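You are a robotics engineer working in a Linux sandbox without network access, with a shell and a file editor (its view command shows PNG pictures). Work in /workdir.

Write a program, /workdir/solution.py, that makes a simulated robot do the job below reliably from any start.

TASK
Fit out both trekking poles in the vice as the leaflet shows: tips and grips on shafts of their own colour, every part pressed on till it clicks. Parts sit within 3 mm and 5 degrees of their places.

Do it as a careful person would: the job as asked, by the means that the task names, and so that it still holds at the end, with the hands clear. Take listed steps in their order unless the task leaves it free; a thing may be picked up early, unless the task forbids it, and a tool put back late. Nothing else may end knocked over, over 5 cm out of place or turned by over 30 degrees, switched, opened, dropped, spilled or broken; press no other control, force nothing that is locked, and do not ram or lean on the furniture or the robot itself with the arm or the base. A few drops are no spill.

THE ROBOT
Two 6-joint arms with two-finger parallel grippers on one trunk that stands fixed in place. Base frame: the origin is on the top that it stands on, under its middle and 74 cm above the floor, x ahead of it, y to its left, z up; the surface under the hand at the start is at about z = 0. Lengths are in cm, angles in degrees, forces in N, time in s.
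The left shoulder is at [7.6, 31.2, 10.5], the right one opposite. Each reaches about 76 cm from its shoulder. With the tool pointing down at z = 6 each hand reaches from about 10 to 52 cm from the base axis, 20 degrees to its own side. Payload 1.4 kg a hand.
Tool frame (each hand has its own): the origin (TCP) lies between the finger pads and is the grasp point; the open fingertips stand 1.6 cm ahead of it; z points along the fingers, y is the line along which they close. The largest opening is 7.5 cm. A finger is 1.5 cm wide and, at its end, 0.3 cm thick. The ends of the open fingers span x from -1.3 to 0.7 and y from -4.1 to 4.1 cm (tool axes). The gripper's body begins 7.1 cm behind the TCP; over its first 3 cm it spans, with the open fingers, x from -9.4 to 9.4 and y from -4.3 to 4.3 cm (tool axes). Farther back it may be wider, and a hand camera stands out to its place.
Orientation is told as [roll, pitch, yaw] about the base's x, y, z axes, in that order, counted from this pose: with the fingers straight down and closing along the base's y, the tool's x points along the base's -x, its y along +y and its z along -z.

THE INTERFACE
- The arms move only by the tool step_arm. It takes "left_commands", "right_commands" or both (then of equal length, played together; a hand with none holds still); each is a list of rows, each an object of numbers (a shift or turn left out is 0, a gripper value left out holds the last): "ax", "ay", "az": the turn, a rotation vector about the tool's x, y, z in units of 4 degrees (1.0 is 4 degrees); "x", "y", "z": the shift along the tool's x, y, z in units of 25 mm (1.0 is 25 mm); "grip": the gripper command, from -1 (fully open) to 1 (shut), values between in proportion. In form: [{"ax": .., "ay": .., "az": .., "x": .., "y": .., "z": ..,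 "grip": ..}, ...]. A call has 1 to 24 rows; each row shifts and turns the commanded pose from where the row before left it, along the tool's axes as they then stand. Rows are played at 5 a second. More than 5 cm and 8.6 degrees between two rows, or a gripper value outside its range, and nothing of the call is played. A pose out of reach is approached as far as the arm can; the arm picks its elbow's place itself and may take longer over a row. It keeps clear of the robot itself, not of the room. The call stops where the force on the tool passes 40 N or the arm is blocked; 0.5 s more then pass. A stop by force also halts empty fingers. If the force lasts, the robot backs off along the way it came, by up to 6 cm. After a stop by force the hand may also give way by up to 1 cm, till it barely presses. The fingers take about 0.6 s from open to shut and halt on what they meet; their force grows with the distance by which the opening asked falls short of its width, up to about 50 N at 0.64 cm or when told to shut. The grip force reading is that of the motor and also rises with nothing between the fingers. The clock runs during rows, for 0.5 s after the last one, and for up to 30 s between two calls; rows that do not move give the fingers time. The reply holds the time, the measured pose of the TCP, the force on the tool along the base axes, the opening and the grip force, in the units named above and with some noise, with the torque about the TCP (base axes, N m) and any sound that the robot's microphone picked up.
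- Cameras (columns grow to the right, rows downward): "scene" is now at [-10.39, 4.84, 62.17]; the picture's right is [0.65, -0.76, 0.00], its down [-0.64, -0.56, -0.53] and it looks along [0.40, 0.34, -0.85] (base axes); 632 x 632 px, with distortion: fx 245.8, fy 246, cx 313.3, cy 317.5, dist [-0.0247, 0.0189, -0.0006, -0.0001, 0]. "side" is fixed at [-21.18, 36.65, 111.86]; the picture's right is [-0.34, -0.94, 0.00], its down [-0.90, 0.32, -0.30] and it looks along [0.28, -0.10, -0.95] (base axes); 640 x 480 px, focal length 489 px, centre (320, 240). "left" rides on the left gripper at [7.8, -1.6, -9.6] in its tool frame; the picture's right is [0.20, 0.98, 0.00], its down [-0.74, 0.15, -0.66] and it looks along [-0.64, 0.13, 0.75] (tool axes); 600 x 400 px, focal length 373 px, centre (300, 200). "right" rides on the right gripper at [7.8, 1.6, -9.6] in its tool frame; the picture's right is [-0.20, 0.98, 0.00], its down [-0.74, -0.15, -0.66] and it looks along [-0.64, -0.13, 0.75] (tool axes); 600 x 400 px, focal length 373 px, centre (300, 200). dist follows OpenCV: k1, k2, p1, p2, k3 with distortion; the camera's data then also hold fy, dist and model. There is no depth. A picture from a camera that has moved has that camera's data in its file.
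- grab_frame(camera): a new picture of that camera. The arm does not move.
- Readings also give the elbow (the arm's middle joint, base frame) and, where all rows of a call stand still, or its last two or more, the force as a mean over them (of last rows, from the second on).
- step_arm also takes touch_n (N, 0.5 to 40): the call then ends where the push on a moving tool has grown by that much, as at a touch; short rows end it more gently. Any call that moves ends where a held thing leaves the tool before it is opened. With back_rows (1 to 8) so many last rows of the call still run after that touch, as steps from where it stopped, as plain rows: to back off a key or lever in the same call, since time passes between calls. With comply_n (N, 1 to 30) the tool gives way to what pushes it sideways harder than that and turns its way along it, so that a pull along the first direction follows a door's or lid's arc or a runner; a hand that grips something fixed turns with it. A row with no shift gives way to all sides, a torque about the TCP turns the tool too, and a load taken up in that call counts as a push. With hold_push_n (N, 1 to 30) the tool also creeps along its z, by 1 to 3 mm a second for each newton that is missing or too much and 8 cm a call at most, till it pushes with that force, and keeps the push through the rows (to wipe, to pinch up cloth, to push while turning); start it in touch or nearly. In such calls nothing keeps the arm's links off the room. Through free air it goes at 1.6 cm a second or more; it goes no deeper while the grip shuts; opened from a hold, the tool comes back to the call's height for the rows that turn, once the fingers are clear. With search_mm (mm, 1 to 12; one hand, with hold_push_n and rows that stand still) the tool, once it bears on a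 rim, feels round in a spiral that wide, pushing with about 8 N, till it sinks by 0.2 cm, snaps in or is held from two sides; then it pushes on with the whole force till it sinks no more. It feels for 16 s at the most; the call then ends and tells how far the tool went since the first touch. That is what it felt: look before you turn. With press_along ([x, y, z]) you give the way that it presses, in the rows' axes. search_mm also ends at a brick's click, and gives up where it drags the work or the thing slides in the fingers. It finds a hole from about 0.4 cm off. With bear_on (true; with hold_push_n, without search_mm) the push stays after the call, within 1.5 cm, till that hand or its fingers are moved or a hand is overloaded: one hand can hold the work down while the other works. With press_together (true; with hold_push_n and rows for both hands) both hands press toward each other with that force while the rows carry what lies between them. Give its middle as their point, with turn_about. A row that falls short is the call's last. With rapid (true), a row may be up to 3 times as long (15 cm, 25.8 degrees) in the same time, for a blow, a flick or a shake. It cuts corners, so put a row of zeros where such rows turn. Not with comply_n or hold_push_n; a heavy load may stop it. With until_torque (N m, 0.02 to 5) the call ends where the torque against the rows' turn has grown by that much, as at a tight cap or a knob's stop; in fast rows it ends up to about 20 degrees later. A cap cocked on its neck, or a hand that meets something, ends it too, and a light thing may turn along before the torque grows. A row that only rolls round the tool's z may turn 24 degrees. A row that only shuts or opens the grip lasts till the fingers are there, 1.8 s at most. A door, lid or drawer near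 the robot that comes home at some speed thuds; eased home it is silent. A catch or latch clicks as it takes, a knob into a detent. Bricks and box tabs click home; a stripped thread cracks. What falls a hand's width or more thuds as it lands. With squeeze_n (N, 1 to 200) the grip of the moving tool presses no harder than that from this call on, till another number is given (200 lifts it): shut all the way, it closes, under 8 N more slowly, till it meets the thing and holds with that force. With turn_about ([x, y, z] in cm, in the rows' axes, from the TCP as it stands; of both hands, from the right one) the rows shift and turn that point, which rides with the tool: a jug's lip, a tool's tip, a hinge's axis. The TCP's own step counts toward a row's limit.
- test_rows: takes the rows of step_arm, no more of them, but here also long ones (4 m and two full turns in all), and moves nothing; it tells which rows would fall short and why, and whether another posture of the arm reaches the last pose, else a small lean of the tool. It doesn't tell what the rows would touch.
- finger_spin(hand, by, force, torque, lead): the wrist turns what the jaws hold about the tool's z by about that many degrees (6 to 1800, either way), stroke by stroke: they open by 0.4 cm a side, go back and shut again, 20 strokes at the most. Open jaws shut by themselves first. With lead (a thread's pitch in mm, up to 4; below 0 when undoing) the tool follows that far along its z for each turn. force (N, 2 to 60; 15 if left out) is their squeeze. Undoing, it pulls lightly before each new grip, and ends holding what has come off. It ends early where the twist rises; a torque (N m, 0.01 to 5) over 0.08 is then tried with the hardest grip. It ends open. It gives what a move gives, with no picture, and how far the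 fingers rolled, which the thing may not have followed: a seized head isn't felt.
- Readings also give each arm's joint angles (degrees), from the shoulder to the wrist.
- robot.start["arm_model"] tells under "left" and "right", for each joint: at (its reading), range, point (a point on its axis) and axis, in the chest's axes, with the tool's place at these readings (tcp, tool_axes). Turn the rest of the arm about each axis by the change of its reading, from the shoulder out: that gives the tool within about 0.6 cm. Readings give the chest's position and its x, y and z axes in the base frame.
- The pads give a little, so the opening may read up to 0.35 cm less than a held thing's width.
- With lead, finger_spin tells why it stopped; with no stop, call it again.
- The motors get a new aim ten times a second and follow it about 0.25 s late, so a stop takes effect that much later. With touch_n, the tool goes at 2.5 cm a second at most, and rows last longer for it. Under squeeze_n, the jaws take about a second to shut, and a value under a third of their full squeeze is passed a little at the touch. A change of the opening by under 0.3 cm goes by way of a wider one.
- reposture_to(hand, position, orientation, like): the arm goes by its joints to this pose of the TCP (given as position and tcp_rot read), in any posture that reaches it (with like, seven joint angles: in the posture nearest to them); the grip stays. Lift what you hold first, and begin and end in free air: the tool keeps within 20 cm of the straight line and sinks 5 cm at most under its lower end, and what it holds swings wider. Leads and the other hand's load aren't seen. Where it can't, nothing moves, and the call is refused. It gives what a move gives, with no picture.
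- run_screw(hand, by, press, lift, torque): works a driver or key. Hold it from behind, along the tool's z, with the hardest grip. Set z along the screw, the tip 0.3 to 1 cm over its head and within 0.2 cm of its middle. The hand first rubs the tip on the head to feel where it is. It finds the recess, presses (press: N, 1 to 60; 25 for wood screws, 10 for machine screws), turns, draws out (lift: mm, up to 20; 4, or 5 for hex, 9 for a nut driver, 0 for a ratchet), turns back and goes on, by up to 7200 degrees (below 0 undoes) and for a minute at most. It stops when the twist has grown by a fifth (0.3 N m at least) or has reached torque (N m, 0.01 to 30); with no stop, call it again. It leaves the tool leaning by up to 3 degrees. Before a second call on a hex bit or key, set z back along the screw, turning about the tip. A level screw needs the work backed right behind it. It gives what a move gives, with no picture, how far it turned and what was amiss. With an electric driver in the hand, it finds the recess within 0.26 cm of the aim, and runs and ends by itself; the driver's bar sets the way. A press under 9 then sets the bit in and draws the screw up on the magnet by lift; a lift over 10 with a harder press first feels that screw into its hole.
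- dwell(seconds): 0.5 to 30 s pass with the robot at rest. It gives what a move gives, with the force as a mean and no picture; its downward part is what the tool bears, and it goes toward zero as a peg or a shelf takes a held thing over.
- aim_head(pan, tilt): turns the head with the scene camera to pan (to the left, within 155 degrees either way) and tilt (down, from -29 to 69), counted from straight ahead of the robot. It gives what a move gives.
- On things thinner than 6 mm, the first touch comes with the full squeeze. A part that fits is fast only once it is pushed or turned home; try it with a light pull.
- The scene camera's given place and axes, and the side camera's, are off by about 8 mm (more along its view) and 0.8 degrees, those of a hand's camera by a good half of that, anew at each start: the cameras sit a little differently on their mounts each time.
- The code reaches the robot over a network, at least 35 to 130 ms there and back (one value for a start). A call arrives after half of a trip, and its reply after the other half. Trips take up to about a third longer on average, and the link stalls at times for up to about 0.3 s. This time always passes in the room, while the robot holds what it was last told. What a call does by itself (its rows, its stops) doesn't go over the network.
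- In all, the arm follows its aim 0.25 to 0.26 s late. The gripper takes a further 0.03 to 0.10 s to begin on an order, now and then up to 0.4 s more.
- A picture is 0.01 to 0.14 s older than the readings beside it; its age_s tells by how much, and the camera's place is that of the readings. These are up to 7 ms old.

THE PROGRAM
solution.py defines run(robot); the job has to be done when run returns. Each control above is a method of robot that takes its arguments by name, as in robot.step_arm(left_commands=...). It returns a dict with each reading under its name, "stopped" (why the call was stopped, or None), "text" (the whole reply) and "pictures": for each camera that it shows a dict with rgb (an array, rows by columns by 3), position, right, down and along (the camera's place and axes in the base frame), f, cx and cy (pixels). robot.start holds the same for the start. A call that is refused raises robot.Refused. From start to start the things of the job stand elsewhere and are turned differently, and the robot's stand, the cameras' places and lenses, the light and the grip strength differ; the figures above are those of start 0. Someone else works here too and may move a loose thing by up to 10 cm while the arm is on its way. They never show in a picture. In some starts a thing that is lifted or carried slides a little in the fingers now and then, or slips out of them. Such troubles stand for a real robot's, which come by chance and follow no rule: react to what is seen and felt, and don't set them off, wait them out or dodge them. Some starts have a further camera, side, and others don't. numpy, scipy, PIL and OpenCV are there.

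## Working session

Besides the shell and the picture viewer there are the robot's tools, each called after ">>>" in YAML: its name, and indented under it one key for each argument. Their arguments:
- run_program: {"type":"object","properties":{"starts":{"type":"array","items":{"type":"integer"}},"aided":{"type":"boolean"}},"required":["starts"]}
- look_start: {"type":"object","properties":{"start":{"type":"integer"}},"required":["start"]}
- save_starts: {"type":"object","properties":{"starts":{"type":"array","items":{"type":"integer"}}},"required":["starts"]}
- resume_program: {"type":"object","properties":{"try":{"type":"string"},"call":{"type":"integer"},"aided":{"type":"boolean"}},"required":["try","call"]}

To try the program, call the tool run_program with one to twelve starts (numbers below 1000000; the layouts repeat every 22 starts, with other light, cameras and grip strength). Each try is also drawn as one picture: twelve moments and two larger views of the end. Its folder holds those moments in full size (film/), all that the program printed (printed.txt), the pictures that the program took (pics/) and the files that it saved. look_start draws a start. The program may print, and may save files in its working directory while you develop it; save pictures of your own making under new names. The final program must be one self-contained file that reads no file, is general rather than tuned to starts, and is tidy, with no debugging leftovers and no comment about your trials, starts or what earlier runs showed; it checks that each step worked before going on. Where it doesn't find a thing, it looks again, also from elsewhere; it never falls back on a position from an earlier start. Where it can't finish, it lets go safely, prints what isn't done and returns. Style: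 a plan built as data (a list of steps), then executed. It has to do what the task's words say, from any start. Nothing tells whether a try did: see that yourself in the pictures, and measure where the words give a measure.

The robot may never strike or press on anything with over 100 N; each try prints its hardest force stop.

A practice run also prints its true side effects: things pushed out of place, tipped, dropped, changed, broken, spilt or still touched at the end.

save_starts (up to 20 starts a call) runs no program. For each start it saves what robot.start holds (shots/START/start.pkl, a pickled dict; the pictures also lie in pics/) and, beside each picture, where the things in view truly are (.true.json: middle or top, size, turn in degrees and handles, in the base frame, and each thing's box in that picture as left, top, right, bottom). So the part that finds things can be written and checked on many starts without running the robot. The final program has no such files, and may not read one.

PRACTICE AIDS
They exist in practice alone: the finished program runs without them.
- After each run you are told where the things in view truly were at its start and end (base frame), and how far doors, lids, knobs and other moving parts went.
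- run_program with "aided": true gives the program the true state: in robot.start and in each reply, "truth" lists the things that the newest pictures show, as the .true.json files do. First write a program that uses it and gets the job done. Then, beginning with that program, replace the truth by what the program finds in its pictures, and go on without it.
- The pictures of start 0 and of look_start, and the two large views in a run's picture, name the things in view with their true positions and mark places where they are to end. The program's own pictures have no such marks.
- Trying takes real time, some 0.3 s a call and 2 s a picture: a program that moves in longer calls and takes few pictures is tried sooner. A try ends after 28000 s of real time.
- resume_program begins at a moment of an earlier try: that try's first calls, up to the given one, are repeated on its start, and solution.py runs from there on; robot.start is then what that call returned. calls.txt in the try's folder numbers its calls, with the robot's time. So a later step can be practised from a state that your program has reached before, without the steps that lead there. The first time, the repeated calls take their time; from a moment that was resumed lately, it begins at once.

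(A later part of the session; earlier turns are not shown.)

>>> run_program:
  starts: [30,25,36,38,27,40]
  aided: true

```text
start 30: the program ran to its end; ended at 5969 s after 3072 calls; force stops 0; side effects: none; picture: runs/017_start30/film.png
truly, at the start (base frame, cm): red pole tip middle [7.5, 48.5, 4.6], turned -76.0 degrees; mud basket middle [11.4, 55.7, 1.8], turned -76.0 degrees; rubber foot middle [5.1, 54.0, 2.8], turned -76.0 degrees; red pole grip middle [13.8, 50.1, 7.0], turned -76.0 degrees; grip cap middle [1.3, 49.5, 2.0], turned -76.0 degrees; blue pole tip middle [19.0, -8.4, 4.6], turned -84.0 degrees; mud basket middle [25.1, -13.7, 1.8], turned -84.0 degrees; rubber foot middle [18.7, -14.5, 2.8], turned -84.0 degrees; blue pole grip middle [25.4, -7.7, 7.0], turned -84.0 degrees; grip cap middle [13.5, -11.5, 2.0], turned -84.0 degrees; leaflet middle [45.8, 24.8, 13.3], turned -100.0 degrees; right peg board middle [20.3, -11.3, 1.3], turned -84.0 degrees; left peg board middle [7.8, 51.6, 1.3], turned -76.0 degrees
truly, at the end (base frame, cm): red pole tip middle [14.9, 34.4, 9.8], turned 165.0 degrees; mud basket middle [11.4, 55.7, 1.8], turned -76.0 degrees; rubber foot middle [5.1, 54.0, 2.8], turned -76.0 degrees; red pole grip middle [13.8, 50.1, 7.0], turned -76.0 degrees; grip cap middle [1.3, 49.5, 2.0], turned -76.0 degrees; blue pole tip middle [19.0, -8.4, 4.6], turned -84.0 degrees; mud basket middle [25.1, -13.7, 1.8], turned -84.0 degrees; rubber foot middle [18.7, -14.5, 2.8], turned -84.0 degrees; blue pole grip middle [25.4, -7.7, 7.0], turned -84.0 degrees; grip cap middle [13.5, -11.5, 2.0], turned -84.0 degrees; leaflet middle [45.8, 24.8, 13.3], turned -100.0 degrees; left peg board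 middle [7.8, 51.6, 1.3], turned -76.0 degrees; right peg board middle [20.3, -11.3, 1.3], turned -84.0 degrees

start 25: the program ran to its end; ended at 6256 s after 3409 calls; force stops 0; side effects: none; picture: runs/017_start25/film.png
truly, at the start (base frame, cm): red pole tip middle [18.3, 13.1, 4.6], turned -83.0 degrees; mud basket middle [23.1, 19.7, 1.8], turned -83.0 degrees; rubber foot middle [16.6, 18.9, 2.8], turned -83.0 degrees; red pole grip middle [24.8, 13.8, 7.0], turned -83.0 degrees; grip cap middle [12.3, 14.9, 2.0], turned -83.0 degrees; blue pole tip middle [10.8, -45.4, 4.6], turned -89.0 degrees; mud basket middle [16.5, -51.2, 1.8], turned -89.0 degrees; rubber foot middle [10.0, -51.4, 2.8], turned -89.0 degrees; blue pole grip middle [17.3, -45.2, 7.0], turned -89.0 degrees; grip cap middle [5.1, -48.0, 2.0], turned -89.0 degrees; leaflet middle [39.8, -29.0, 13.3], turned -107.0 degrees; left peg board middle [19.0, 16.2, 1.3], turned -83.0 degrees; right peg board middle [11.9, -48.3, 1.3], turned -89.0 degrees
truly, at the end (base frame, cm): red pole tip middle [17.3, -5.4, 9.8], turned -10.0 degrees; mud basket middle [23.1, 19.7, 1.8], turned -83.0 degrees; rubber foot middle [16.6, 18.9, 2.8], turned -83.0 degrees; red pole grip middle [24.8, 13.8, 7.0], turned -83.0 degrees; grip cap middle [12.3, 14.9, 2.0], turned -83.0 degrees; blue pole tip middle [10.8, -45.4, 4.6], turned -89.0 degrees; mud basket middle [16.5, -51.2, 1.8], turned -89.0 degrees; rubber foot middle [10.0, -51.4, 2.8], turned -89.0 degrees; blue pole grip middle [17.3, -45.2, 7.0], turned -89.0 degrees; grip cap middle [5.1, -48.0, 2.0], turned -89.0 degrees; leaflet middle [39.8, -29.0, 13.3], turned -107.0 degrees; right peg board middle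 [11.9, -48.3, 1.3], turned -89.0 degrees; left peg board middle [19.0, 16.2, 1.3], turned -83.0 degrees

start 36: the program ran to its end; ended at 1024 s after 594 calls; force stops 0; side effects: none; picture: runs/017_start36/film.png
truly, at the start (base frame, cm): red pole tip middle [17.6, 0.1, 4.6], turned -72.0 degrees; mud basket middle [21.0, 7.5, 1.8], turned -72.0 degrees; rubber foot middle [14.8, 5.5, 2.8], turned -72.0 degrees; red pole grip middle [23.8, 2.1, 7.0], turned -72.0 degrees; grip cap middle [11.3, 0.7, 2.0], turned -72.0 degrees; blue pole tip middle [3.4, -54.4, 4.6], turned -94.0 degrees; mud basket middle [8.4, -60.9, 1.8], turned -94.0 degrees; rubber foot middle [1.9, -60.4, 2.8], turned -94.0 degrees; blue pole grip middle [9.9, -54.9, 7.0], turned -94.0 degrees; grip cap middle [-2.6, -56.5, 2.0], turned -94.0 degrees; leaflet middle [42.3, -37.6, 13.3], turned -106.0 degrees; left peg board middle [17.6, 3.2, 1.3], turned -72.0 degrees; right peg board middle [4.2, -57.5, 1.3], turned -94.0 degrees
truly, at the end (base frame, cm): red pole tip middle [16.1, -13.5, 9.4], turned 172.0 degrees; mud basket middle [16.0, -13.5, 7.8], turned -129.0 degrees; rubber foot middle [16.1, -13.5, 12.4], turned -89.0 degrees; red pole grip middle [16.0, -22.5, 10.5], turned -109.0 degrees; grip cap middle [16.0, -22.5, 16.5], turned -123.0 degrees; blue pole tip middle [15.9, -31.5, 9.4], turned 71.0 degrees; mud basket middle [16.0, -31.5, 7.8], turned 149.0 degrees; rubber foot middle [15.9, -31.5, 12.4], turned -35.0 degrees; blue pole grip middle [16.0, -40.5, 10.5], turned -60.0 degrees; grip cap middle [16.0, -40.5, 16.5], turned -32.0 degrees; leaflet middle [42.3, -37.6, 13.3], turned -106.0 degrees; left peg board middle [17.8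, 3.0, 1.3], turned -73.0 degrees; right peg board middle [4.1, -57.5, 1.3], turned -94.0 degrees

start 38: the program ran to its end; ended at 1011 s after 562 calls; force stops 0; side effects: none; picture: runs/017_start38/film.png
truly, at the start (base frame, cm): red pole tip middle [13.5, 8.1, 4.6], turned -87.0 degrees; mud basket middle [18.7, 14.3, 1.8], turned -87.0 degrees; rubber foot middle [12.2, 14.0, 2.8], turned -87.0 degrees; red pole grip middle [20.0, 8.4, 7.0], turned -87.0 degrees; grip cap middle [7.6, 10.3, 2.0], turned -87.0 degrees; blue pole tip middle [4.6, -45.7, 4.6], turned -106.0 degrees; mud basket middle [8.2, -53.0, 1.8], turned -106.0 degrees; rubber foot middle [1.9, -51.1, 2.8], turned -106.0 degrees; blue pole grip middle [10.8, -47.5, 7.0], turned -106.0 degrees; grip cap middle [-1.7, -46.4, 2.0], turned -106.0 degrees; leaflet middle [40.1, -8.1, 13.3], turned -87.0 degrees; left peg board middle [14.3, 11.1, 1.3], turned -87.0 degrees; right peg board middle [4.7, -48.8, 1.3], turned -106.0 degrees
truly, at the end (base frame, cm): red pole tip middle [16.0, -3.4, 9.4], turned -2.0 degrees; mud basket middle [16.0, -3.5, 7.8], turned -85.0 degrees; rubber foot middle [16.0, -3.4, 12.4], turned -86.0 degrees; red pole grip middle [16.0, -12.5, 10.5], turned -84.0 degrees; grip cap middle [16.0, -12.5, 16.5], turned 22.0 degrees; blue pole tip middle [16.0, -21.5, 9.4], turned 83.0 degrees; mud basket middle [16.0, -21.5, 7.8], turned 38.0 degrees; rubber foot middle [16.0, -21.4, 12.4], turned 26.0 degrees; blue pole grip middle [16.0, -30.5, 10.5], turned -44.0 degrees; grip cap middle [16.0, -30.5, 16.5], turned 39.0 degrees; leaflet middle [40.1, -8.1, 13.3], turned -87.0 degrees; left peg board middle [14.3, 11.1,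 1.3], turned -87.0 degrees; right peg board middle [4.7, -48.8, 1.3], turned -106.0 degrees

start 27: the program ran to its end; ended at 1273 s after 690 calls; force stops 0; side effects: none; picture: runs/017_start27/film.png
truly, at the start (base frame, cm): red pole tip middle [21.0, 5.8, 4.6], turned -123.0 degrees; mud basket middle [28.9, 7.9, 1.8], turned -123.0 degrees; rubber foot middle [23.4, 11.4, 2.8], turned -123.0 degrees; red pole grip middle [26.5, 2.3, 7.0], turned -123.0 degrees; grip cap middle [17.4, 11.0, 2.0], turned -123.0 degrees; blue pole tip middle [12.4, -48.9, 4.6], turned -84.0 degrees; mud basket middle [18.5, -54.3, 1.8], turned -84.0 degrees; rubber foot middle [12.1, -55.0, 2.8], turned -84.0 degrees; blue pole grip middle [18.8, -48.2, 7.0], turned -84.0 degrees; grip cap middle [6.9, -52.1, 2.0], turned -84.0 degrees; leaflet middle [41.6, -29.6, 13.3], turned -74.0 degrees; left peg board middle [23.4, 7.8, 1.3], turned -123.0 degrees; right peg board middle [13.7, -51.8, 1.3], turned -84.0 degrees
truly, at the end (base frame, cm): red pole tip middle [16.0, -3.5, 9.4], turned -178.0 degrees; mud basket middle [16.0, -3.5, 7.8], turned 32.0 degrees; rubber foot middle [16.0, -3.4, 12.4], turned -92.0 degrees; red pole grip middle [16.0, -12.5, 10.5], turned -120.0 degrees; grip cap middle [16.0, -12.5, 16.5], turned -131.0 degrees; blue pole tip middle [16.1, -21.5, 9.5], turned 95.0 degrees; mud basket middle [16.0, -21.5, 7.9], turned -168.0 degrees; rubber foot middle [16.1, -21.4, 12.5], turned -6.0 degrees; blue pole grip middle [16.0, -30.5, 10.5], turned -46.0 degrees; grip cap middle [16.0, -30.5, 16.5], turned 20.0 degrees; right peg board middle [13.7, -51.8, 1.3], turned -84.0 degrees; leaflet middle [42.1, -29.5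, 13.3], turned -75.0 degrees; left peg board middle [23.4, 7.8, 1.3], turned -123.0 degrees

start 40: the program ran to its end; ended at 4707 s after 2534 calls; force stops 0; side effects: none; picture: runs/017_start40/film.png
truly, at the start (base frame, cm): red pole tip middle [11.6, 10.5, 4.6], turned -100.0 degrees; mud basket middle [18.0, 15.5, 1.8], turned -100.0 degrees; rubber foot middle [11.6, 16.6, 2.8], turned -100.0 degrees; red pole grip middle [18.0, 9.4, 7.0], turned -100.0 degrees; grip cap middle [6.3, 14.0, 2.0], turned -100.0 degrees; blue pole tip middle [10.3, -47.1, 4.6], turned -80.0 degrees; mud basket middle [16.7, -52.1, 1.8], turned -80.0 degrees; rubber foot middle [10.3, -53.2, 2.8], turned -80.0 degrees; blue pole grip middle [16.7, -46.0, 7.0], turned -80.0 degrees; grip cap middle [5.0, -50.5, 2.0], turned -80.0 degrees; right peg board middle [11.8, -49.9, 1.3], turned -80.0 degrees; leaflet middle [41.8, -7.6, 13.3], turned -99.0 degrees; left peg board middle [13.1, 13.3, 1.3], turned -100.0 degrees
truly, at the end (base frame, cm): red pole tip middle [15.4, 11.6, 2.7], turned -66.0 degrees; mud basket middle [18.4, 13.7, 1.8], turned -96.0 degrees; rubber foot middle [11.6, 16.6, 2.8], turned -100.0 degrees; red pole grip middle [18.0, 9.4, 7.0], turned -100.0 degrees; grip cap middle [6.3, 14.0, 2.0], turned -100.0 degrees; blue pole tip middle [10.3, -47.1, 4.6], turned -80.0 degrees; mud basket middle [16.7, -52.1, 1.8], turned -80.0 degrees; rubber foot middle [10.3, -53.2, 2.8], turned -80.0 degrees; blue pole grip middle [16.7, -46.0, 7.0], turned -80.0 degrees; grip cap middle [5.0, -50.5, 2.0], turned -80.0 degrees; right peg board middle [11.8, -49.9, 1.3], turned -80.0 degrees; left peg board middle [13.1,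 13.3, 1.3], turned -100.0 degrees; leaflet middle [41.8, -7.6, 13.3], turned -99.0 degrees
```

```bash
cd /workdir; ls; ls runs | tail -20; wc -l src/*.py; cat dev/build.sh; cat dev/sum.sh
```

```text
dev
pics
runs
shots
solution.py
src
start0
013_start6
013_start9
014_start10
014_start15
014_start20
014_start9
015_start12
015_start15
015_start19
015_start21
016_start24
016_start30
016_start37
016_start43
017_start25
017_start27
017_start30
017_start36
017_start38
017_start40
  178 src/p1_geometry.py
  127 src/p2_solids.py
   97 src/p3_bench.py
  218 src/p4_pictures.py
  162 src/p5_belief.py
   76 src/p5b_stray.py
  220 src/p6_arm.py
  563 src/p7_job.py
 1641 total
#!/bin/bash
# dev build: $1 = python dict of drop chances by kind, $2 = salt
cd /workdir; { cat src/p*.py; echo; echo "CHANCE = ${1:-dict()}; SALT = ${2:-0}"; cat dev/dbg.py; } > solution.py; python3 -m pyflakes solution.py 2>/dev/null | head; python3 -c "import ast;ast.parse(open('/workdir/solution.py').read())"
#!/bin/bash
# short story of a run from each trouble on: everything but the single calls and fits
python3 - "$@" <<'P'
import sys,re
on=False;last=None;w=int(sys.argv[2]) if len(sys.argv)>2 else 130;pic=''
for l in open(sys.argv[1]+'/log.txt'):
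    m=re.match(r'    pic(\d+)',l)
    if m: pic=m.group(1)
    if re.match(r'  #|route|    pic\d+ |press|measure|  refused|TROUBLE|take|recover|mount|confirm|seek|lose|examine|spot.*True|set_down',l): continue
    l=re.sub(r' +',' ',l.replace('array','').replace('BELIEF','B').replace('TRUE','T')).strip()
    l=re.sub(r'\[ ','[',l); l=re.sub(r'foot -?\d+\.\d+ ','',l); l=re.sub(r', \[[-\d\., ]*\]\)$',')',l)
    if re.match(r'(red|blue) \w+:|INJ',l): on=True
    if l.startswith('HOME'): 
        on=False; continue
    if (on or not re.match(r'B |choose',l)) and l!=last: print(pic,l[:w])
    last=l
P
```

```bash
cd /workdir; cat src/p7_job.py | head -520
```

```text
# ---------------------------------------------------------------- choosing how to move a part

@dataclass
class Kind:
    """How a kind of part is held and where it goes."""
    stub: str       # the stub whose pile it joins
    entry: float    # the height of what it goes over
    seat: float     # the height of its foot once it is home
    holds: tuple    # how far above its foot the pads take it; the first is the one for pressing it on
    opening: float  # how far the fingers open around it
    above: float    # from how far above the hand comes down on it
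    rests: tuple    # the tilts at which it can lie
    halfway: float  # the tilt at which it is let go when it cannot be stood up in one move


KINDS = {'tip': Kind('thin', 7.5, 5.8, (2.05, 3.4, 5.2), 3.6, 3.0, (0, 97), 97),
         'basket': Kind('thin', 13.0, 6.95, (1.2,), 6.4, 2.0, (0, 25, 155, 180), 80),
         'foot': Kind('thin', 13.0, 10.55, (2.3, 2.9), 4.3, 2.8, (0, 82, 180), 82),
         'grip': Kind('thick', 7.5, 4.5, (5.8, 3.5, 8), 5.8, 3.0, (0, 91), 91),
         'cap': Kind('thick', 16.4, 15.5, (1.15,), 5.3, 2.4, (0, 90, 150, 180), 90)}
PARTS = [f'{colour} {kind}' for kind in KINDS for colour in COLOURS]
TWISTS = np.arange(-112, 113, 7)


def holding(hold, lean):
    """The tool's pose in the frame of a part that it holds."""
    return pointing((0, 0, hold), 0, lean) @ shift(0.25, 0, -0.9)


def threading(stub, spec, way, height):
    """The pose of a part at a height over its stub.

    The way is (yaw, swing, slant): well above its seat, a loose ring may be swung and slanted to spare the wrist.
    """
    yaw, swing, slant = way
    share = np.interp(height - spec.seat, (3, 6), (0, 1))
    return standing(*stub[:2], yaw + share * swing) @ shift(z=height + 0.8) @ turn('y', -share * slant) @ shift(z=-0.8)


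def peek(options):
    """The cost of the first of some options, and all of them again; None if there are none."""
    first = next(options, None)
    return first and (first[0], itertools.chain([first], options))


class Planner:
    """The ways in which an arm can take a part from where it is now, and put it elsewhere."""

    def __init__(self, arm, part):
        belief, (colour, kind) = arm.belief, part.split()
        self.arm, self.spec, self.shape = arm, KINDS[kind], belief.things[part].shape
        self.source, self.stub = belief.pose(part), belief.pose(f'{colour} {self.spec.stub} stub')[:3, 3]
        self.tall = [solid for name, solid in belief.solids().items() if name.endswith('grip') and name != part]
        self.cloud, points = arm.obstacles([part]), moved(self.source, self.shape.cloud)
        self.middle, self.floor = points.mean(0), points[:, 2].min()
        beside = lambda point, radius: np.linalg.norm((self.cloud - point)[:, :2], axis=1) < radius
        pile = beside(self.stub, 2.7) & (self.cloud[:, 2] > VICE_TOP + 0.1)
        self.around_stub = self.cloud[~pile]
        self.around_source = self.cloud[~(beside(self.middle, self.shape.bound + 4) & (self.cloud[:, 2] < self.floor + 0.4))]
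        spots = moved(belief.pose('vice'), grid(np.arange(-10, 30, 3), np.arange(-57, 58, 3), (0,)))
        spots = spots[np.abs(arm.reach(spots) - 31) < 17]
        low = np.r_[self.cloud[self.cloud[:, 2] < 8], arm.body.own['base']]
        free = cKDTree(low[:, :2]).query(spots[:, :2])[0]
        costs = np.linalg.norm(spots - self.stub, axis=1) / 5 + np.maximum(0, 11 - free)
        self.spots = [(costs[i], spots[i]) for i in np.argsort(costs) if free[i] > 5][:24]

    def grasps(self, holds):
        """Yields (lean on the part, the tool's pose in the part's frame, the yaws at which it can be taken so)."""
        upright = abs(self.source[2, 2]) > 0.98
        yaws = self.arm.facing(self.middle) + TWISTS if upright else bearing(self.source[:3, 2]) + np.array([0, 180])
        for hold, lean in itertools.product(holds, range(-175, 181, 5)):
            fitting = [yaw for yaw in yaws if -36 < wrapped(lean - tilt_of(self.source, yaw)) < 51]
            if fitting:
                frame = respun(self.source, fitting[0])
                tool = frame @ holding(hold, lean)
                spare = moved(tool, self.arm.body.tips)[:, 2].min() - self.floor - 0.15
                yield lean, inverse(frame) @ shift(z=max(0, -spare)) @ tool, fitting

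    def takes(self, hand, yaws):
        """Options to take the part, by yaw. It costs to twist the wrist and to have a grip stand in the view."""
        points, candidates = moved(self.source, self.shape.cloud[::5]), []
        for yaw in yaws:
            tool = respun(self.source, yaw) @ hand
            eye = (tool @ self.arm.mount)[:3, 3]
            hidden = np.mean(cast(self.tall, eye, unit(points - eye))[0] < np.linalg.norm(points - eye, axis=1) - 0.5)
            cost = abs(wrapped(yaw - self.arm.facing(self.middle))) / 30 + 6 * hidden
            candidates.append((cost, [shift(z=self.spec.above) @ tool, tool], yaw))
        return self.arm.options(candidates, self.around_source, self.spec.opening)

    def mounts(self, hand):
        """Options to press the part on, by way. The hand must lean so that its camera sees the stub from above."""
        lean, spec, candidates = -tilt_of(hand @ DOWN, 0), self.spec, []
        for twist, slant in itertools.product(TWISTS if -14 < lean < 44 else (), (0, 9) if spec.entry > spec.seat + 6 else (0,)):
            way = self.arm.facing(self.stub) + twist, -np.clip(twist, -4 * slant, 4 * slant), slant
            cost = abs(lean) / 3 + abs(twist) / 20 + slant / 2 + (self.arm.reach(self.stub) / 22) ** 2
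            candidates.append((cost, [threading(self.stub, spec, way, z) @ hand for z in (spec.entry + 1.5, spec.seat - 0.5)], way))
        return self.arm.options(candidates, self.around_stub, spec.opening)

    def stands(self, hand, tilt):
        """Options to let the part go on a free spot of the table at a tilt, by its pose. It must be easy to take from there."""
        arm, lean, candidates = self.arm, -tilt_of(hand @ DOWN, 0), []
        tilt = math.copysign(tilt, lean)
        tool = self.shape.resting(np.zeros(3), 0, tilt) @ hand
        fall = max(0, 0.7 - moved(tool, arm.body.corners)[:, 2].min(), 0.1 - moved(tool, arm.body.tips)[:, 2].min())
        if fall > (2.5 if tilt else 0.4):
            return iter(())
        for (cost, spot), twist in itertools.product(self.spots, (0, -30, 30, -60, 60, -90, 90)):
            yaw = arm.facing(spot) + twist
            pose = self.shape.resting(spot + fall * UP, yaw, tilt)
            again = pointing(spot + 2.5 * UP, bearing(-pose[:3, 2]) if tilt % 180 else arm.facing(spot), 42 if tilt else 15)
            candidates.append((cost + abs(twist) / 30 + 8 * fall, [shift(z=2.5) @ pose @ hand, pose @ hand, again], pose))
        return arm.options(candidates, self.cloud, self.spec.opening)

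    def puts(self, hand, aim):
        """Options to bring the part onto its stub (aim 0) or, failing that, as near to upright as may be (aims 1 to 3)."""
        return self.stands(hand, (0, self.spec.halfway, 180)[aim - 1]) if aim else self.mounts(hand)

    def moves(self, aim):
        """Yields (cost, the tool's pose in the part's frame, options to take it, options to put it)."""
        for lean, hand, yaws in self.grasps(self.spec.holds if aim else self.spec.holds[:1]):
            if aim or -14 < lean < 44:
                takes = peek(self.takes(hand, yaws))
                puts = takes and peek(self.puts(hand, aim))
                if puts:
                    yield takes[0] + puts[0], hand, takes[1], puts[1]

    def shoves(self):
        """Options to push the part into the open with shut fingers, by the tool's pose behind it and the stroke."""
        arm, points, others, candidates = self.arm, moved(self.source, self.shape.cloud), cKDTree(self.around_source), []
        for heading in range(0, 360, 20):
            way = turn('z', heading)[:3, 0]
            gaps = [others.query(points + way * distance)[0].min() for distance in (0, 2, 4, 6)]
            if min(gaps) > min(gaps[0] - 0.3, 1):
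                behind = np.r_[(self.middle + way * (((points - self.middle) @ way).min() - 1.3))[:2], self.floor + 0.6]
                cost = 3 * max(0, 6 - gaps[-1]) + abs(arm.reach(self.middle + 6 * way) - 28) / 2
                for twist, lean in itertools.product(range(-90, 91, 30), (0, 20, 40)):
                    tool = pointing(behind, arm.facing(behind) + twist, lean) @ shift(z=-1.6)
                    candidates.append((cost + abs(twist) / 60, [shift(z=4) @ tool, tool, shift(*7 * way) @ tool], (tool, 7 * way)))
        return arm.options(candidates, self.around_source, 0.1)


# ---------------------------------------------------------------- the job

class Fitter:
    def __init__(self, robot):
        self.robot, self.belief = robot, Belief()
        self.arms, self.arm = [Arm(robot, side, self.belief) for side in SIDES], None
        self.last_seen, self.hints, self.troubles, self.attempts = {}, [], 0, 0

    # ------------------------------------------------------------ looking

    def survey(self, scene, frames=('vice', 'leaflet', *COLOURS)):
        """Find frames roughly in a picture of the scene camera; returns whether all of them show well."""
        found = []
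        for frame in frames:
            y = self.belief.pose('vice')[1, 3]
            area = {'vice': (5, 40, -45, 45), 'leaflet': (28, 56, y - 25, y + 25),
                    'red': (-5, 45, y + 18, y + 55), 'blue': (-5, 45, y - 55, y - 18)}[frame]
            found.append(self.spot(frame, scene, scene.given, area))
        return all(found)

    def spot(self, frame, picture, camera, area):
        """Start a frame afresh where it shows best in an area; returns whether it shows well."""
        kinds = [kind for kind in KINDS if frame in COLOURS and self.belief.things[f'{frame} {kind}'].frame == frame]
        yaws = np.arange(-30, 31, 1.5) if frame == 'vice' else np.arange(-60, 61, 4)
        *place, score = find(picture, camera, stencil(frame, kinds), area, yaws)
        if score > 0.45 or frame not in self.belief.rests:
            self.belief.attach(frame, 'base', standing(*place), spread(1.5, 1.5, 0, 0, 0, 2 if frame == 'vice' else 5))
        return score > 0.45

    def overview(self):
        """A picture of the scene camera with the arms out of its way."""
        self.park()
        return Picture(self.robot.grab_frame(camera='scene'), 'scene')

    def view(self, target, lowest, aside=False):
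        """A picture from where the hand camera sees a point well, if need be from aside, with the fingers well clear."""
        arm, cloud, candidates = self.arm, self.arm.obstacles(), []
        out = (target - arm.linkage.base)[:2]
        screens = cKDTree(cloud[(np.linalg.norm((cloud - target)[:, :2], axis=1) > 3) & (cloud[:, 2] > target[2] + 1.5)])
        for z, lean, back, twist in grid(lowest + np.array([0, 2, 4, 7, 10]), (-8, 0, 10, 20, 30), (0, 3, 6, 9, 13, 18), (-35, 0, 20, 50)):
            spot = np.r_[target[:2] - unit(out) * min(back, np.linalg.norm(out) - 11), z]
            tool = pointing(spot, bearing(out) + twist * arm.linkage.sign, lean)
            seen = moved(inverse(tool @ arm.mount), target)
            passes = screens.query(np.linspace(target, (tool @ arm.mount)[:3, 3], 12)[2:])[0].min()
            cost = np.linalg.norm(seen) + 40 * np.linalg.norm(seen[:2] / seen[2]) + 6 * max(0, 2.5 - passes)
            candidates.append((cost + 8 * ((abs(twist) > 30) != aside), [tool], None))
        found = arm.first_allowed(arm.options(candidates, cloud, wanted=4), 20)
        if not found:
            raise Trouble('there is no place to look from')
        arm.travel(found[1][0])
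        return arm.photo()

    def lose(self, part):
        self.last_seen[part] = self.belief.pose(part)[:3, 3] * (1, 1, 0)
        self.belief.things[part].frame = 'lost'

    def check(self, picture, frame):
        """Fit a frame and return how well its things show; it is a trouble if a board lacks one of its parts."""
        shares = self.belief.fit(picture, frame)
        if np.median([*shares.values()] or [0]) < 0.45:
            return {}
        for part in PARTS:
            if frame in COLOURS and shares.get(part, 1) < 0.2:
                self.lose(part)
                raise Trouble(f'the {part} has been moved')
        return shares

    def measure(self, frame, target, lowest):
        """Look at a point of the vice or a board and fit that frame; where it is not as thought, find it again."""
        belief = self.belief
        for attempt in range(3):
            picture = self.view(moved(belief.pose(frame), target), lowest + 4 * attempt)
            if self.check(picture, frame):
                return
            x, y, _ = belief.pose(frame)[:3, 3]
            if self.spot(frame, picture, belief.pose(picture.camera), (x - 13, x + 13, y - 13, y + 13)) and self.check(picture, frame):
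                return
            self.survey(self.overview(), [frame])
        raise Trouble(f'the {frame} frame is not to be found')

    def use(self, arm):
        """Make an arm the working one; the first time, tune its joints on the vice and its camera on its fingers."""
        if self.arm not in (None, arm):
            self.arm.rest()
        self.arm = arm
        if arm.tuned:
            return
        target = 0, np.clip(moved(inverse(self.belief.pose('vice')), arm.linkage.base)[1], -13, 13) - 7 * arm.linkage.sign, 4
        for lowest in (20, 13):
            self.measure('vice', target, lowest)
            for width in (3, 7.5):
                arm.open_to(width)
                arm.tuned |= bool(self.belief.fit(arm.photo(), arm.side))
        if not arm.tuned:
            raise Trouble('the camera does not see the fingers')

    def nearest(self, spot):
        """The arm that looks at a spot most easily."""
        return min(self.arms, key=lambda arm: abs(arm.reach(spot) - 22) + 15 * (arm is not self.arm))

    def examine(self, part, spot, lowest):
        """Look for a lost part around a spot. Returns the picture and what it tells."""
        self.use(self.nearest(spot))
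        self.arm.open_to(7.5)
        picture = self.view(spot + UP, lowest)
        for frame in ('vice', *COLOURS):
            self.belief.fit(picture, frame)
        return picture, Evidence(self.belief, picture, self.belief.things[part].shape)

    def haunts(self, part):
        """Yields spots at which to look for a lost part: where it was, what the scene camera hints at, and all around."""
        last = self.last_seen[part]
        yield last
        yield from (spot for _, spot in Evidence(self.belief, self.overview(), self.belief.things[part].shape).patches()[:3])
        spots = moved(self.belief.pose('vice'), grid((-15, 0, 15), np.arange(-56, 57, 14), (0,)))
        yield from sorted(spots, key=lambda spot: np.linalg.norm(spot - last))

    def confirm(self, part):
        """Look at a loose part afresh; returns whether it lies as thought, or the other way up. If not, it is lost."""
        pose, shape = self.belief.pose(part), self.belief.things[part].shape
        guesses = [('base', T, spread(0.35, 0.35, 0.15, 3, 3, 3)) for T in (pose, pose @ shift(z=shape.top) @ turn('y', 180))]
        for aside in (True, False):
            picture = self.view(moved(pose, shape.middle), moved(pose, shape.cloud)[:, 2].max() + 5, aside)
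            if self.belief.settle(picture, part, guesses, 0.7):
                return True
        self.belief.things[part].frame = 'lost'
        return False

    def seek_on_stub(self, part):
        """See whether a part that was lost near its stub has dropped onto it."""
        belief, spec, stub = self.belief, KINDS[part.split()[1]], self.stub(part)
        if np.linalg.norm((stub - self.last_seen[part])[:2]) > 3:
            return False
        picture = self.view(np.r_[stub[:2], spec.seat + 2], spec.entry + belief.things[part].shape.top + 2)
        belief.fit(picture, 'vice')
        heights = np.arange(spec.seat, spec.entry + 0.5, 1.0)
        return belief.settle(picture, part, [('base', shift(*stub[:2], z), spread(0.15, 0.15, 0.5, 3, 3, 0)) for z in heights], 0.65)

    def seek(self, part, haunts):
        """Look around some spots for a lost part, and see how it lies; returns whether it is found."""
        shape, tilts, begun = self.belief.things[part].shape, KINDS[part.split()[1]].rests, len(self.hints)
        tried = lambda spot, hints: sum(np.linalg.norm((spot - hint)[:2]) < 3 for hint in hints)
        for haunt in haunts:
            with contextlib.suppress(Trouble):
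                spots = [spot for _, spot in self.examine(part, haunt, 17)[1].patches() if tried(spot, self.hints[begun:]) < 2]
                for hint in sorted(spots, key=lambda spot: np.linalg.norm(spot - haunt) + 20 * tried(spot, self.hints))[:3]:
                    self.hints.append(hint)
                    picture, evidence = self.examine(part, hint, hint[2] + max(shape.top, 4) + 5)
                    guesses = [('base', pose, spread(0.3, 0.3, 0.2, 5, 5, 5)) for cell, spot in evidence.patches()
                               if np.linalg.norm(spot - hint) < 5 for pose in evidence.poses(cell, spot, tilts)]
                    if self.belief.settle(picture, part, guesses, 0.65) and self.confirm(part):
                        return True
        return False

    def locate(self, part):
        """See that a part is where it is thought to be, or else find it; first find what else has been moved."""
        belief, thing = self.belief, self.belief.things[part]
        for other in [name for name in self.last_seen if name != part and belief.things[name].frame == 'lost']:
            found = self.seek(other, [self.last_seen[other]])
            belief.things[other].at, belief.things[other].frame = (belief.pose(other), 'base') if found else (shift(), 'missing')
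        if thing.frame in COLOURS:
            move = self.choose(part)
            self.use(move[0] if move else self.nearest(belief.pose(part)[:3, 3]))
            return self.measure(thing.frame, thing.at[:3, 3] / 2, 17)
        if thing.frame in ('part', 'base'):
            self.last_seen[part] = belief.pose(part)[:3, 3] * (1, 1, 0)
            if self.confirm(part):
                return
        for colour in COLOURS:
            if np.linalg.norm(belief.pose(colour)[:3, 3] - self.last_seen[part]) < 11:
                self.measure(colour, UP, 17)
        if not (self.seek_on_stub(part) or self.seek(part, self.haunts(part))):
            raise Trouble('it is nowhere to be seen')

    def see_held(self, picture, part):
        """Measure how the part sits in the fingers, even if it has slid; returns whether it shows."""
        belief, side = self.belief, self.arm.side
        held = inverse(self.arm.tool()) @ belief.pose(part)
        guess = lambda doubt, slid=0: (side, held @ shift(z=-slid), spread(0.15 * doubt, 0.05, 0.15 * doubt, 1, 2 * doubt, 0))
        return (belief.settle(picture, part, [guess(1)], 0.72)
                or belief.settle(picture, part, [guess(1), guess(3), guess(8), guess(6, 2.5), guess(6, 5)]))

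    # ------------------------------------------------------------ handling

    def choose(self, part):
        """The best move of a part, if any: the arm, the tool's pose in the part's frame and the yaw at which to take it.

        The more troubles there have been with the part, the more the choice varies.
        """
        planners = [Planner(arm, part) for arm in self.arms]
        for aim in range(4):
            moves = [(cost + 4 * (planner.arm is not self.arm) + 2 * self.troubles * self.belief.random.normal(), planner.arm, *rest)
                     for planner in planners for cost, *rest in planner.moves(aim)]
            for _, arm, hand, takes, puts in sorted(moves, key=lambda move: move[0]):
                if arm is not self.arm:
                    self.park()
                take = arm.first_allowed(takes, 5)
                if take and arm.first_allowed(puts, 5):
                    return arm, hand, take[2]
        return None

    def shove(self, part):
        """Push a loose part out of a tight spot."""
        for arm in sorted(self.arms, key=lambda arm: arm.reach(self.belief.pose(part)[:3, 3])):
            self.use(arm)
            found = arm.first_allowed(Planner(arm, part).shoves())
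            if found:
                _, path, (tool, stroke) = found
                arm.open_to(0)
                arm.travel(path[0])
                self.belief.fit(arm.photo(), 'part')
                if not arm.feel(tool, 8):
                    arm.feel(shift(*stroke) @ tool, 10)
                break
        self.lose(part)

    def steer(self, goal, look, within):
        """Go gently to a pose that the pictures keep correcting."""
        for _ in range(4):
            self.arm.slide(goal(), touch_n=15)
            look(self.arm.photo())
            distance, angle = apart(self.arm.tool(), goal())
            if distance < within and angle < 10 * within:
                return

    def take(self, part):
        """Get a part into the fingers and lift it clear."""
        belief, thing, spec = self.belief, self.belief.things[part], KINDS[part.split()[1]]
        self.locate(part)
        move = self.choose(part)
        if not move:
            if thing.frame == 'part' and not self.on_stub(part):
                self.shove(part)
            raise Trouble('no hand could get at it')
        arm, hand, yaw = move
        self.use(arm)
        arm.open_to(spec.opening)
        carrier = thing.frame
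        grasp = lambda up: shift(z=up) @ respun(belief.pose(part), yaw) @ hand
        look = lambda picture: self.check(picture, carrier)
        arm.travel(arm.joints_for(grasp(spec.above)))
        if not look(arm.photo()):
            self.lose(part)
            raise Trouble('it is not where it should be')
        self.steer(lambda: grasp(1), look, 0.2)
        self.steer(lambda: grasp(0), look, 0.15)
        held = inverse(arm.tool()) @ respun(belief.pose(part), yaw)
        arm.open_to(0)
        if not 0.6 < arm.opening < thing.shape.width(hand[2, 3]) + 1:
            arm.open_to(spec.opening)
            self.lose(part)
            raise Trouble('the fingers did not close on it')
        held[1, 3], self.hints, self.attempts = 0, [], 0
        belief.attach('part', arm.side, held, spread(0.15, 0.05, 0.15, 1, 2, 0))
        thing.frame, thing.at, arm.load = 'part', shift(), Block('robot', thing.shape.cloud)
        if not self.on_stub(part):
            arm.slide(shift(z=3) @ arm.tool(), 0.5)
        picture = arm.photo()
        self.see_held(picture, part)
        if carrier in COLOURS:
            belief.loosen(carrier, spread(0.2, 0.2, 0, 0, 0, 1))
            belief.fit(picture, carrier)

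    def stub(self, part):
        colour, kind = part.split()
        return self.belief.pose(f'{colour} {KINDS[kind].stub} stub')[:3, 3]

    def on_stub(self, part):
        foot = self.belief.pose(part)[:3, 3]
        return np.linalg.norm((foot - self.stub(part))[:2]) < 0.8 and foot[2] < KINDS[part.split()[1]].entry + 0.2

    def hand(self):
        return inverse(self.belief.pose('part')) @ self.arm.tool()

    def put(self, part):
        """Press the held part on or, if that does not work as it is held, let it go on the table for a better hold."""
        if self.on_stub(part):
            return self.press(part, (bearing(self.belief.pose(part)[:3, 0]), 0, 0))
        planner = Planner(self.arm, part)
        for aim in range(1 if self.attempts >= 3 else 0, 4):
            found = self.arm.first_allowed(planner.puts(self.hand(), aim))
            if found:
                return self.set_down(part, found[2]) if aim else self.mount(part, found[2])
        raise Trouble('there is nowhere to put it')

    def let_go(self, part):
        """Open the fingers, draw them off a little, and note where the part stays."""
        self.belief.attach('part', 'base', self.belief.pose(part), spread(0.1, 0.1, 0.3, 1, 1, 1))
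        self.arm.load = None
        self.arm.open_to(KINDS[part.split()[1]].opening)
        self.arm.slide(shift(z=1.5) @ self.arm.tool())

    def set_down(self, part, pose):
        """Lower the held part onto the table, from higher up if it is not known how it hangs."""
        arm, above = self.arm, lambda height: shift(z=height) @ pose @ self.hand()
        height = 2.5 if self.see_held(arm.photo(), part) else 7
        arm.travel(arm.joints_for(above(height)))
        self.see_held(arm.photo(), part)
        if not arm.feel(above(0.6), 12):
            arm.feel(above(-0.1), 6)
        self.let_go(part)

    def over_stub(self, part, way, height):
        """The pose of the tool that holds the part at a height over its stub."""
        return threading(self.stub(part), KINDS[part.split()[1]], way, height) @ self.hand()

    def mount(self, part, way):
        """Carry the held part over its stub, line the two up by sight, and press it on."""
        arm, spec = self.arm, KINDS[part.split()[1]]
        look = lambda picture: self.see_held(picture, part) and self.belief.fit(picture, 'vice')
        self.attempts += 1
        arm.travel(arm.joints_for(self.over_stub(part, way, spec.entry + 1.5)))
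        if not look(arm.photo()):
            raise Trouble('it does not show over its stub')
        self.steer(lambda: self.over_stub(part, way, spec.entry + 0.4), look, 0.1)
        if spec.entry > spec.seat + 4:
            self.steer(lambda: self.over_stub(part, way, spec.seat + 3), look, 0.1)
        self.press(part, way)

    def press(self, part, way):
        """Push the held part down its stub till it clicks, then let go and see that it sits."""
        arm, belief, (colour, kind) = self.arm, self.belief, part.split()
        spec, clicks, push = KINDS[kind], arm.clicks, 0.2
        for _ in range(20):
            height, force = belief.pose(part)[2, 3], arm.read('force')[2]
            if arm.clicks > clicks or force > 30 or push > 2:
                break
            if height > spec.seat + 0.7 and force < 6:
                arm.feel(self.over_stub(part, way, spec.seat + 0.3), 12)
            else:
                arm.slide(shift(z=-push) @ arm.tool(), 0.1)
                push *= 1.5 if belief.pose(part)[2, 3] > height - 0.05 else 1
        if arm.clicks == clicks and not self.holds_fast(part, way):
            raise Trouble('it did not click')
        self.let_go(part)
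        belief.things[part].frame, belief.things[part].at = 'vice', shift(0, STUBS[colour, spec.stub], spec.seat)
        belief.fit(arm.photo(), 'vice')

    def holds_fast(self, part, way):
        """Draw the held part off its stub; returns whether it resists that, down on its seat."""
        spec = KINDS[part.split()[1]]
        self.arm.slide(shift(z=0.3) @ self.arm.tool(), 0.2)
        for _ in range(2):
            if not self.arm.feel(self.over_stub(part, way, spec.entry + 1), 18):
                return False
        return self.belief.pose(part)[2, 3] < spec.seat + 0.5

    def recover(self, part):
        """After a trouble, get the hand clear, and trust what is known a little less."""
        arm = self.arm
        if arm is None:
            return
        if self.belief.things[part].frame == 'part' and self.belief.rests['part'][0] in SIDES and not arm.load:
            self.lose(part)
        for frame in ('vice', *COLOURS):
            self.belief.loosen(frame, spread(0.3, 0.3, 0, 0, 0, 0.7))
        if not (arm.load and self.on_stub(part)):
            arm.glide(arm.raised(arm.q, arm.tool()[2, 3] + 3), 0.6)

    # ------------------------------------------------------------ the steps of the plan

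    def begin(self):
        sure = self.survey(Picture(self.robot.start, 'scene'))
        for arm in self.arms:
            arm.glide(arm.raised(arm.q, 18))
            arm.glide(arm.raised(arm.q, 22, (19, 19)))
        self.park()
        if not sure:
            self.survey(self.overview())

    def fit_out(self, part):
        """Get a part home, going on from wherever it is after each trouble."""
        self.troubles, trouble = 0, None
        for _ in range(20):
            try:
                if trouble:
                    trouble = None
```

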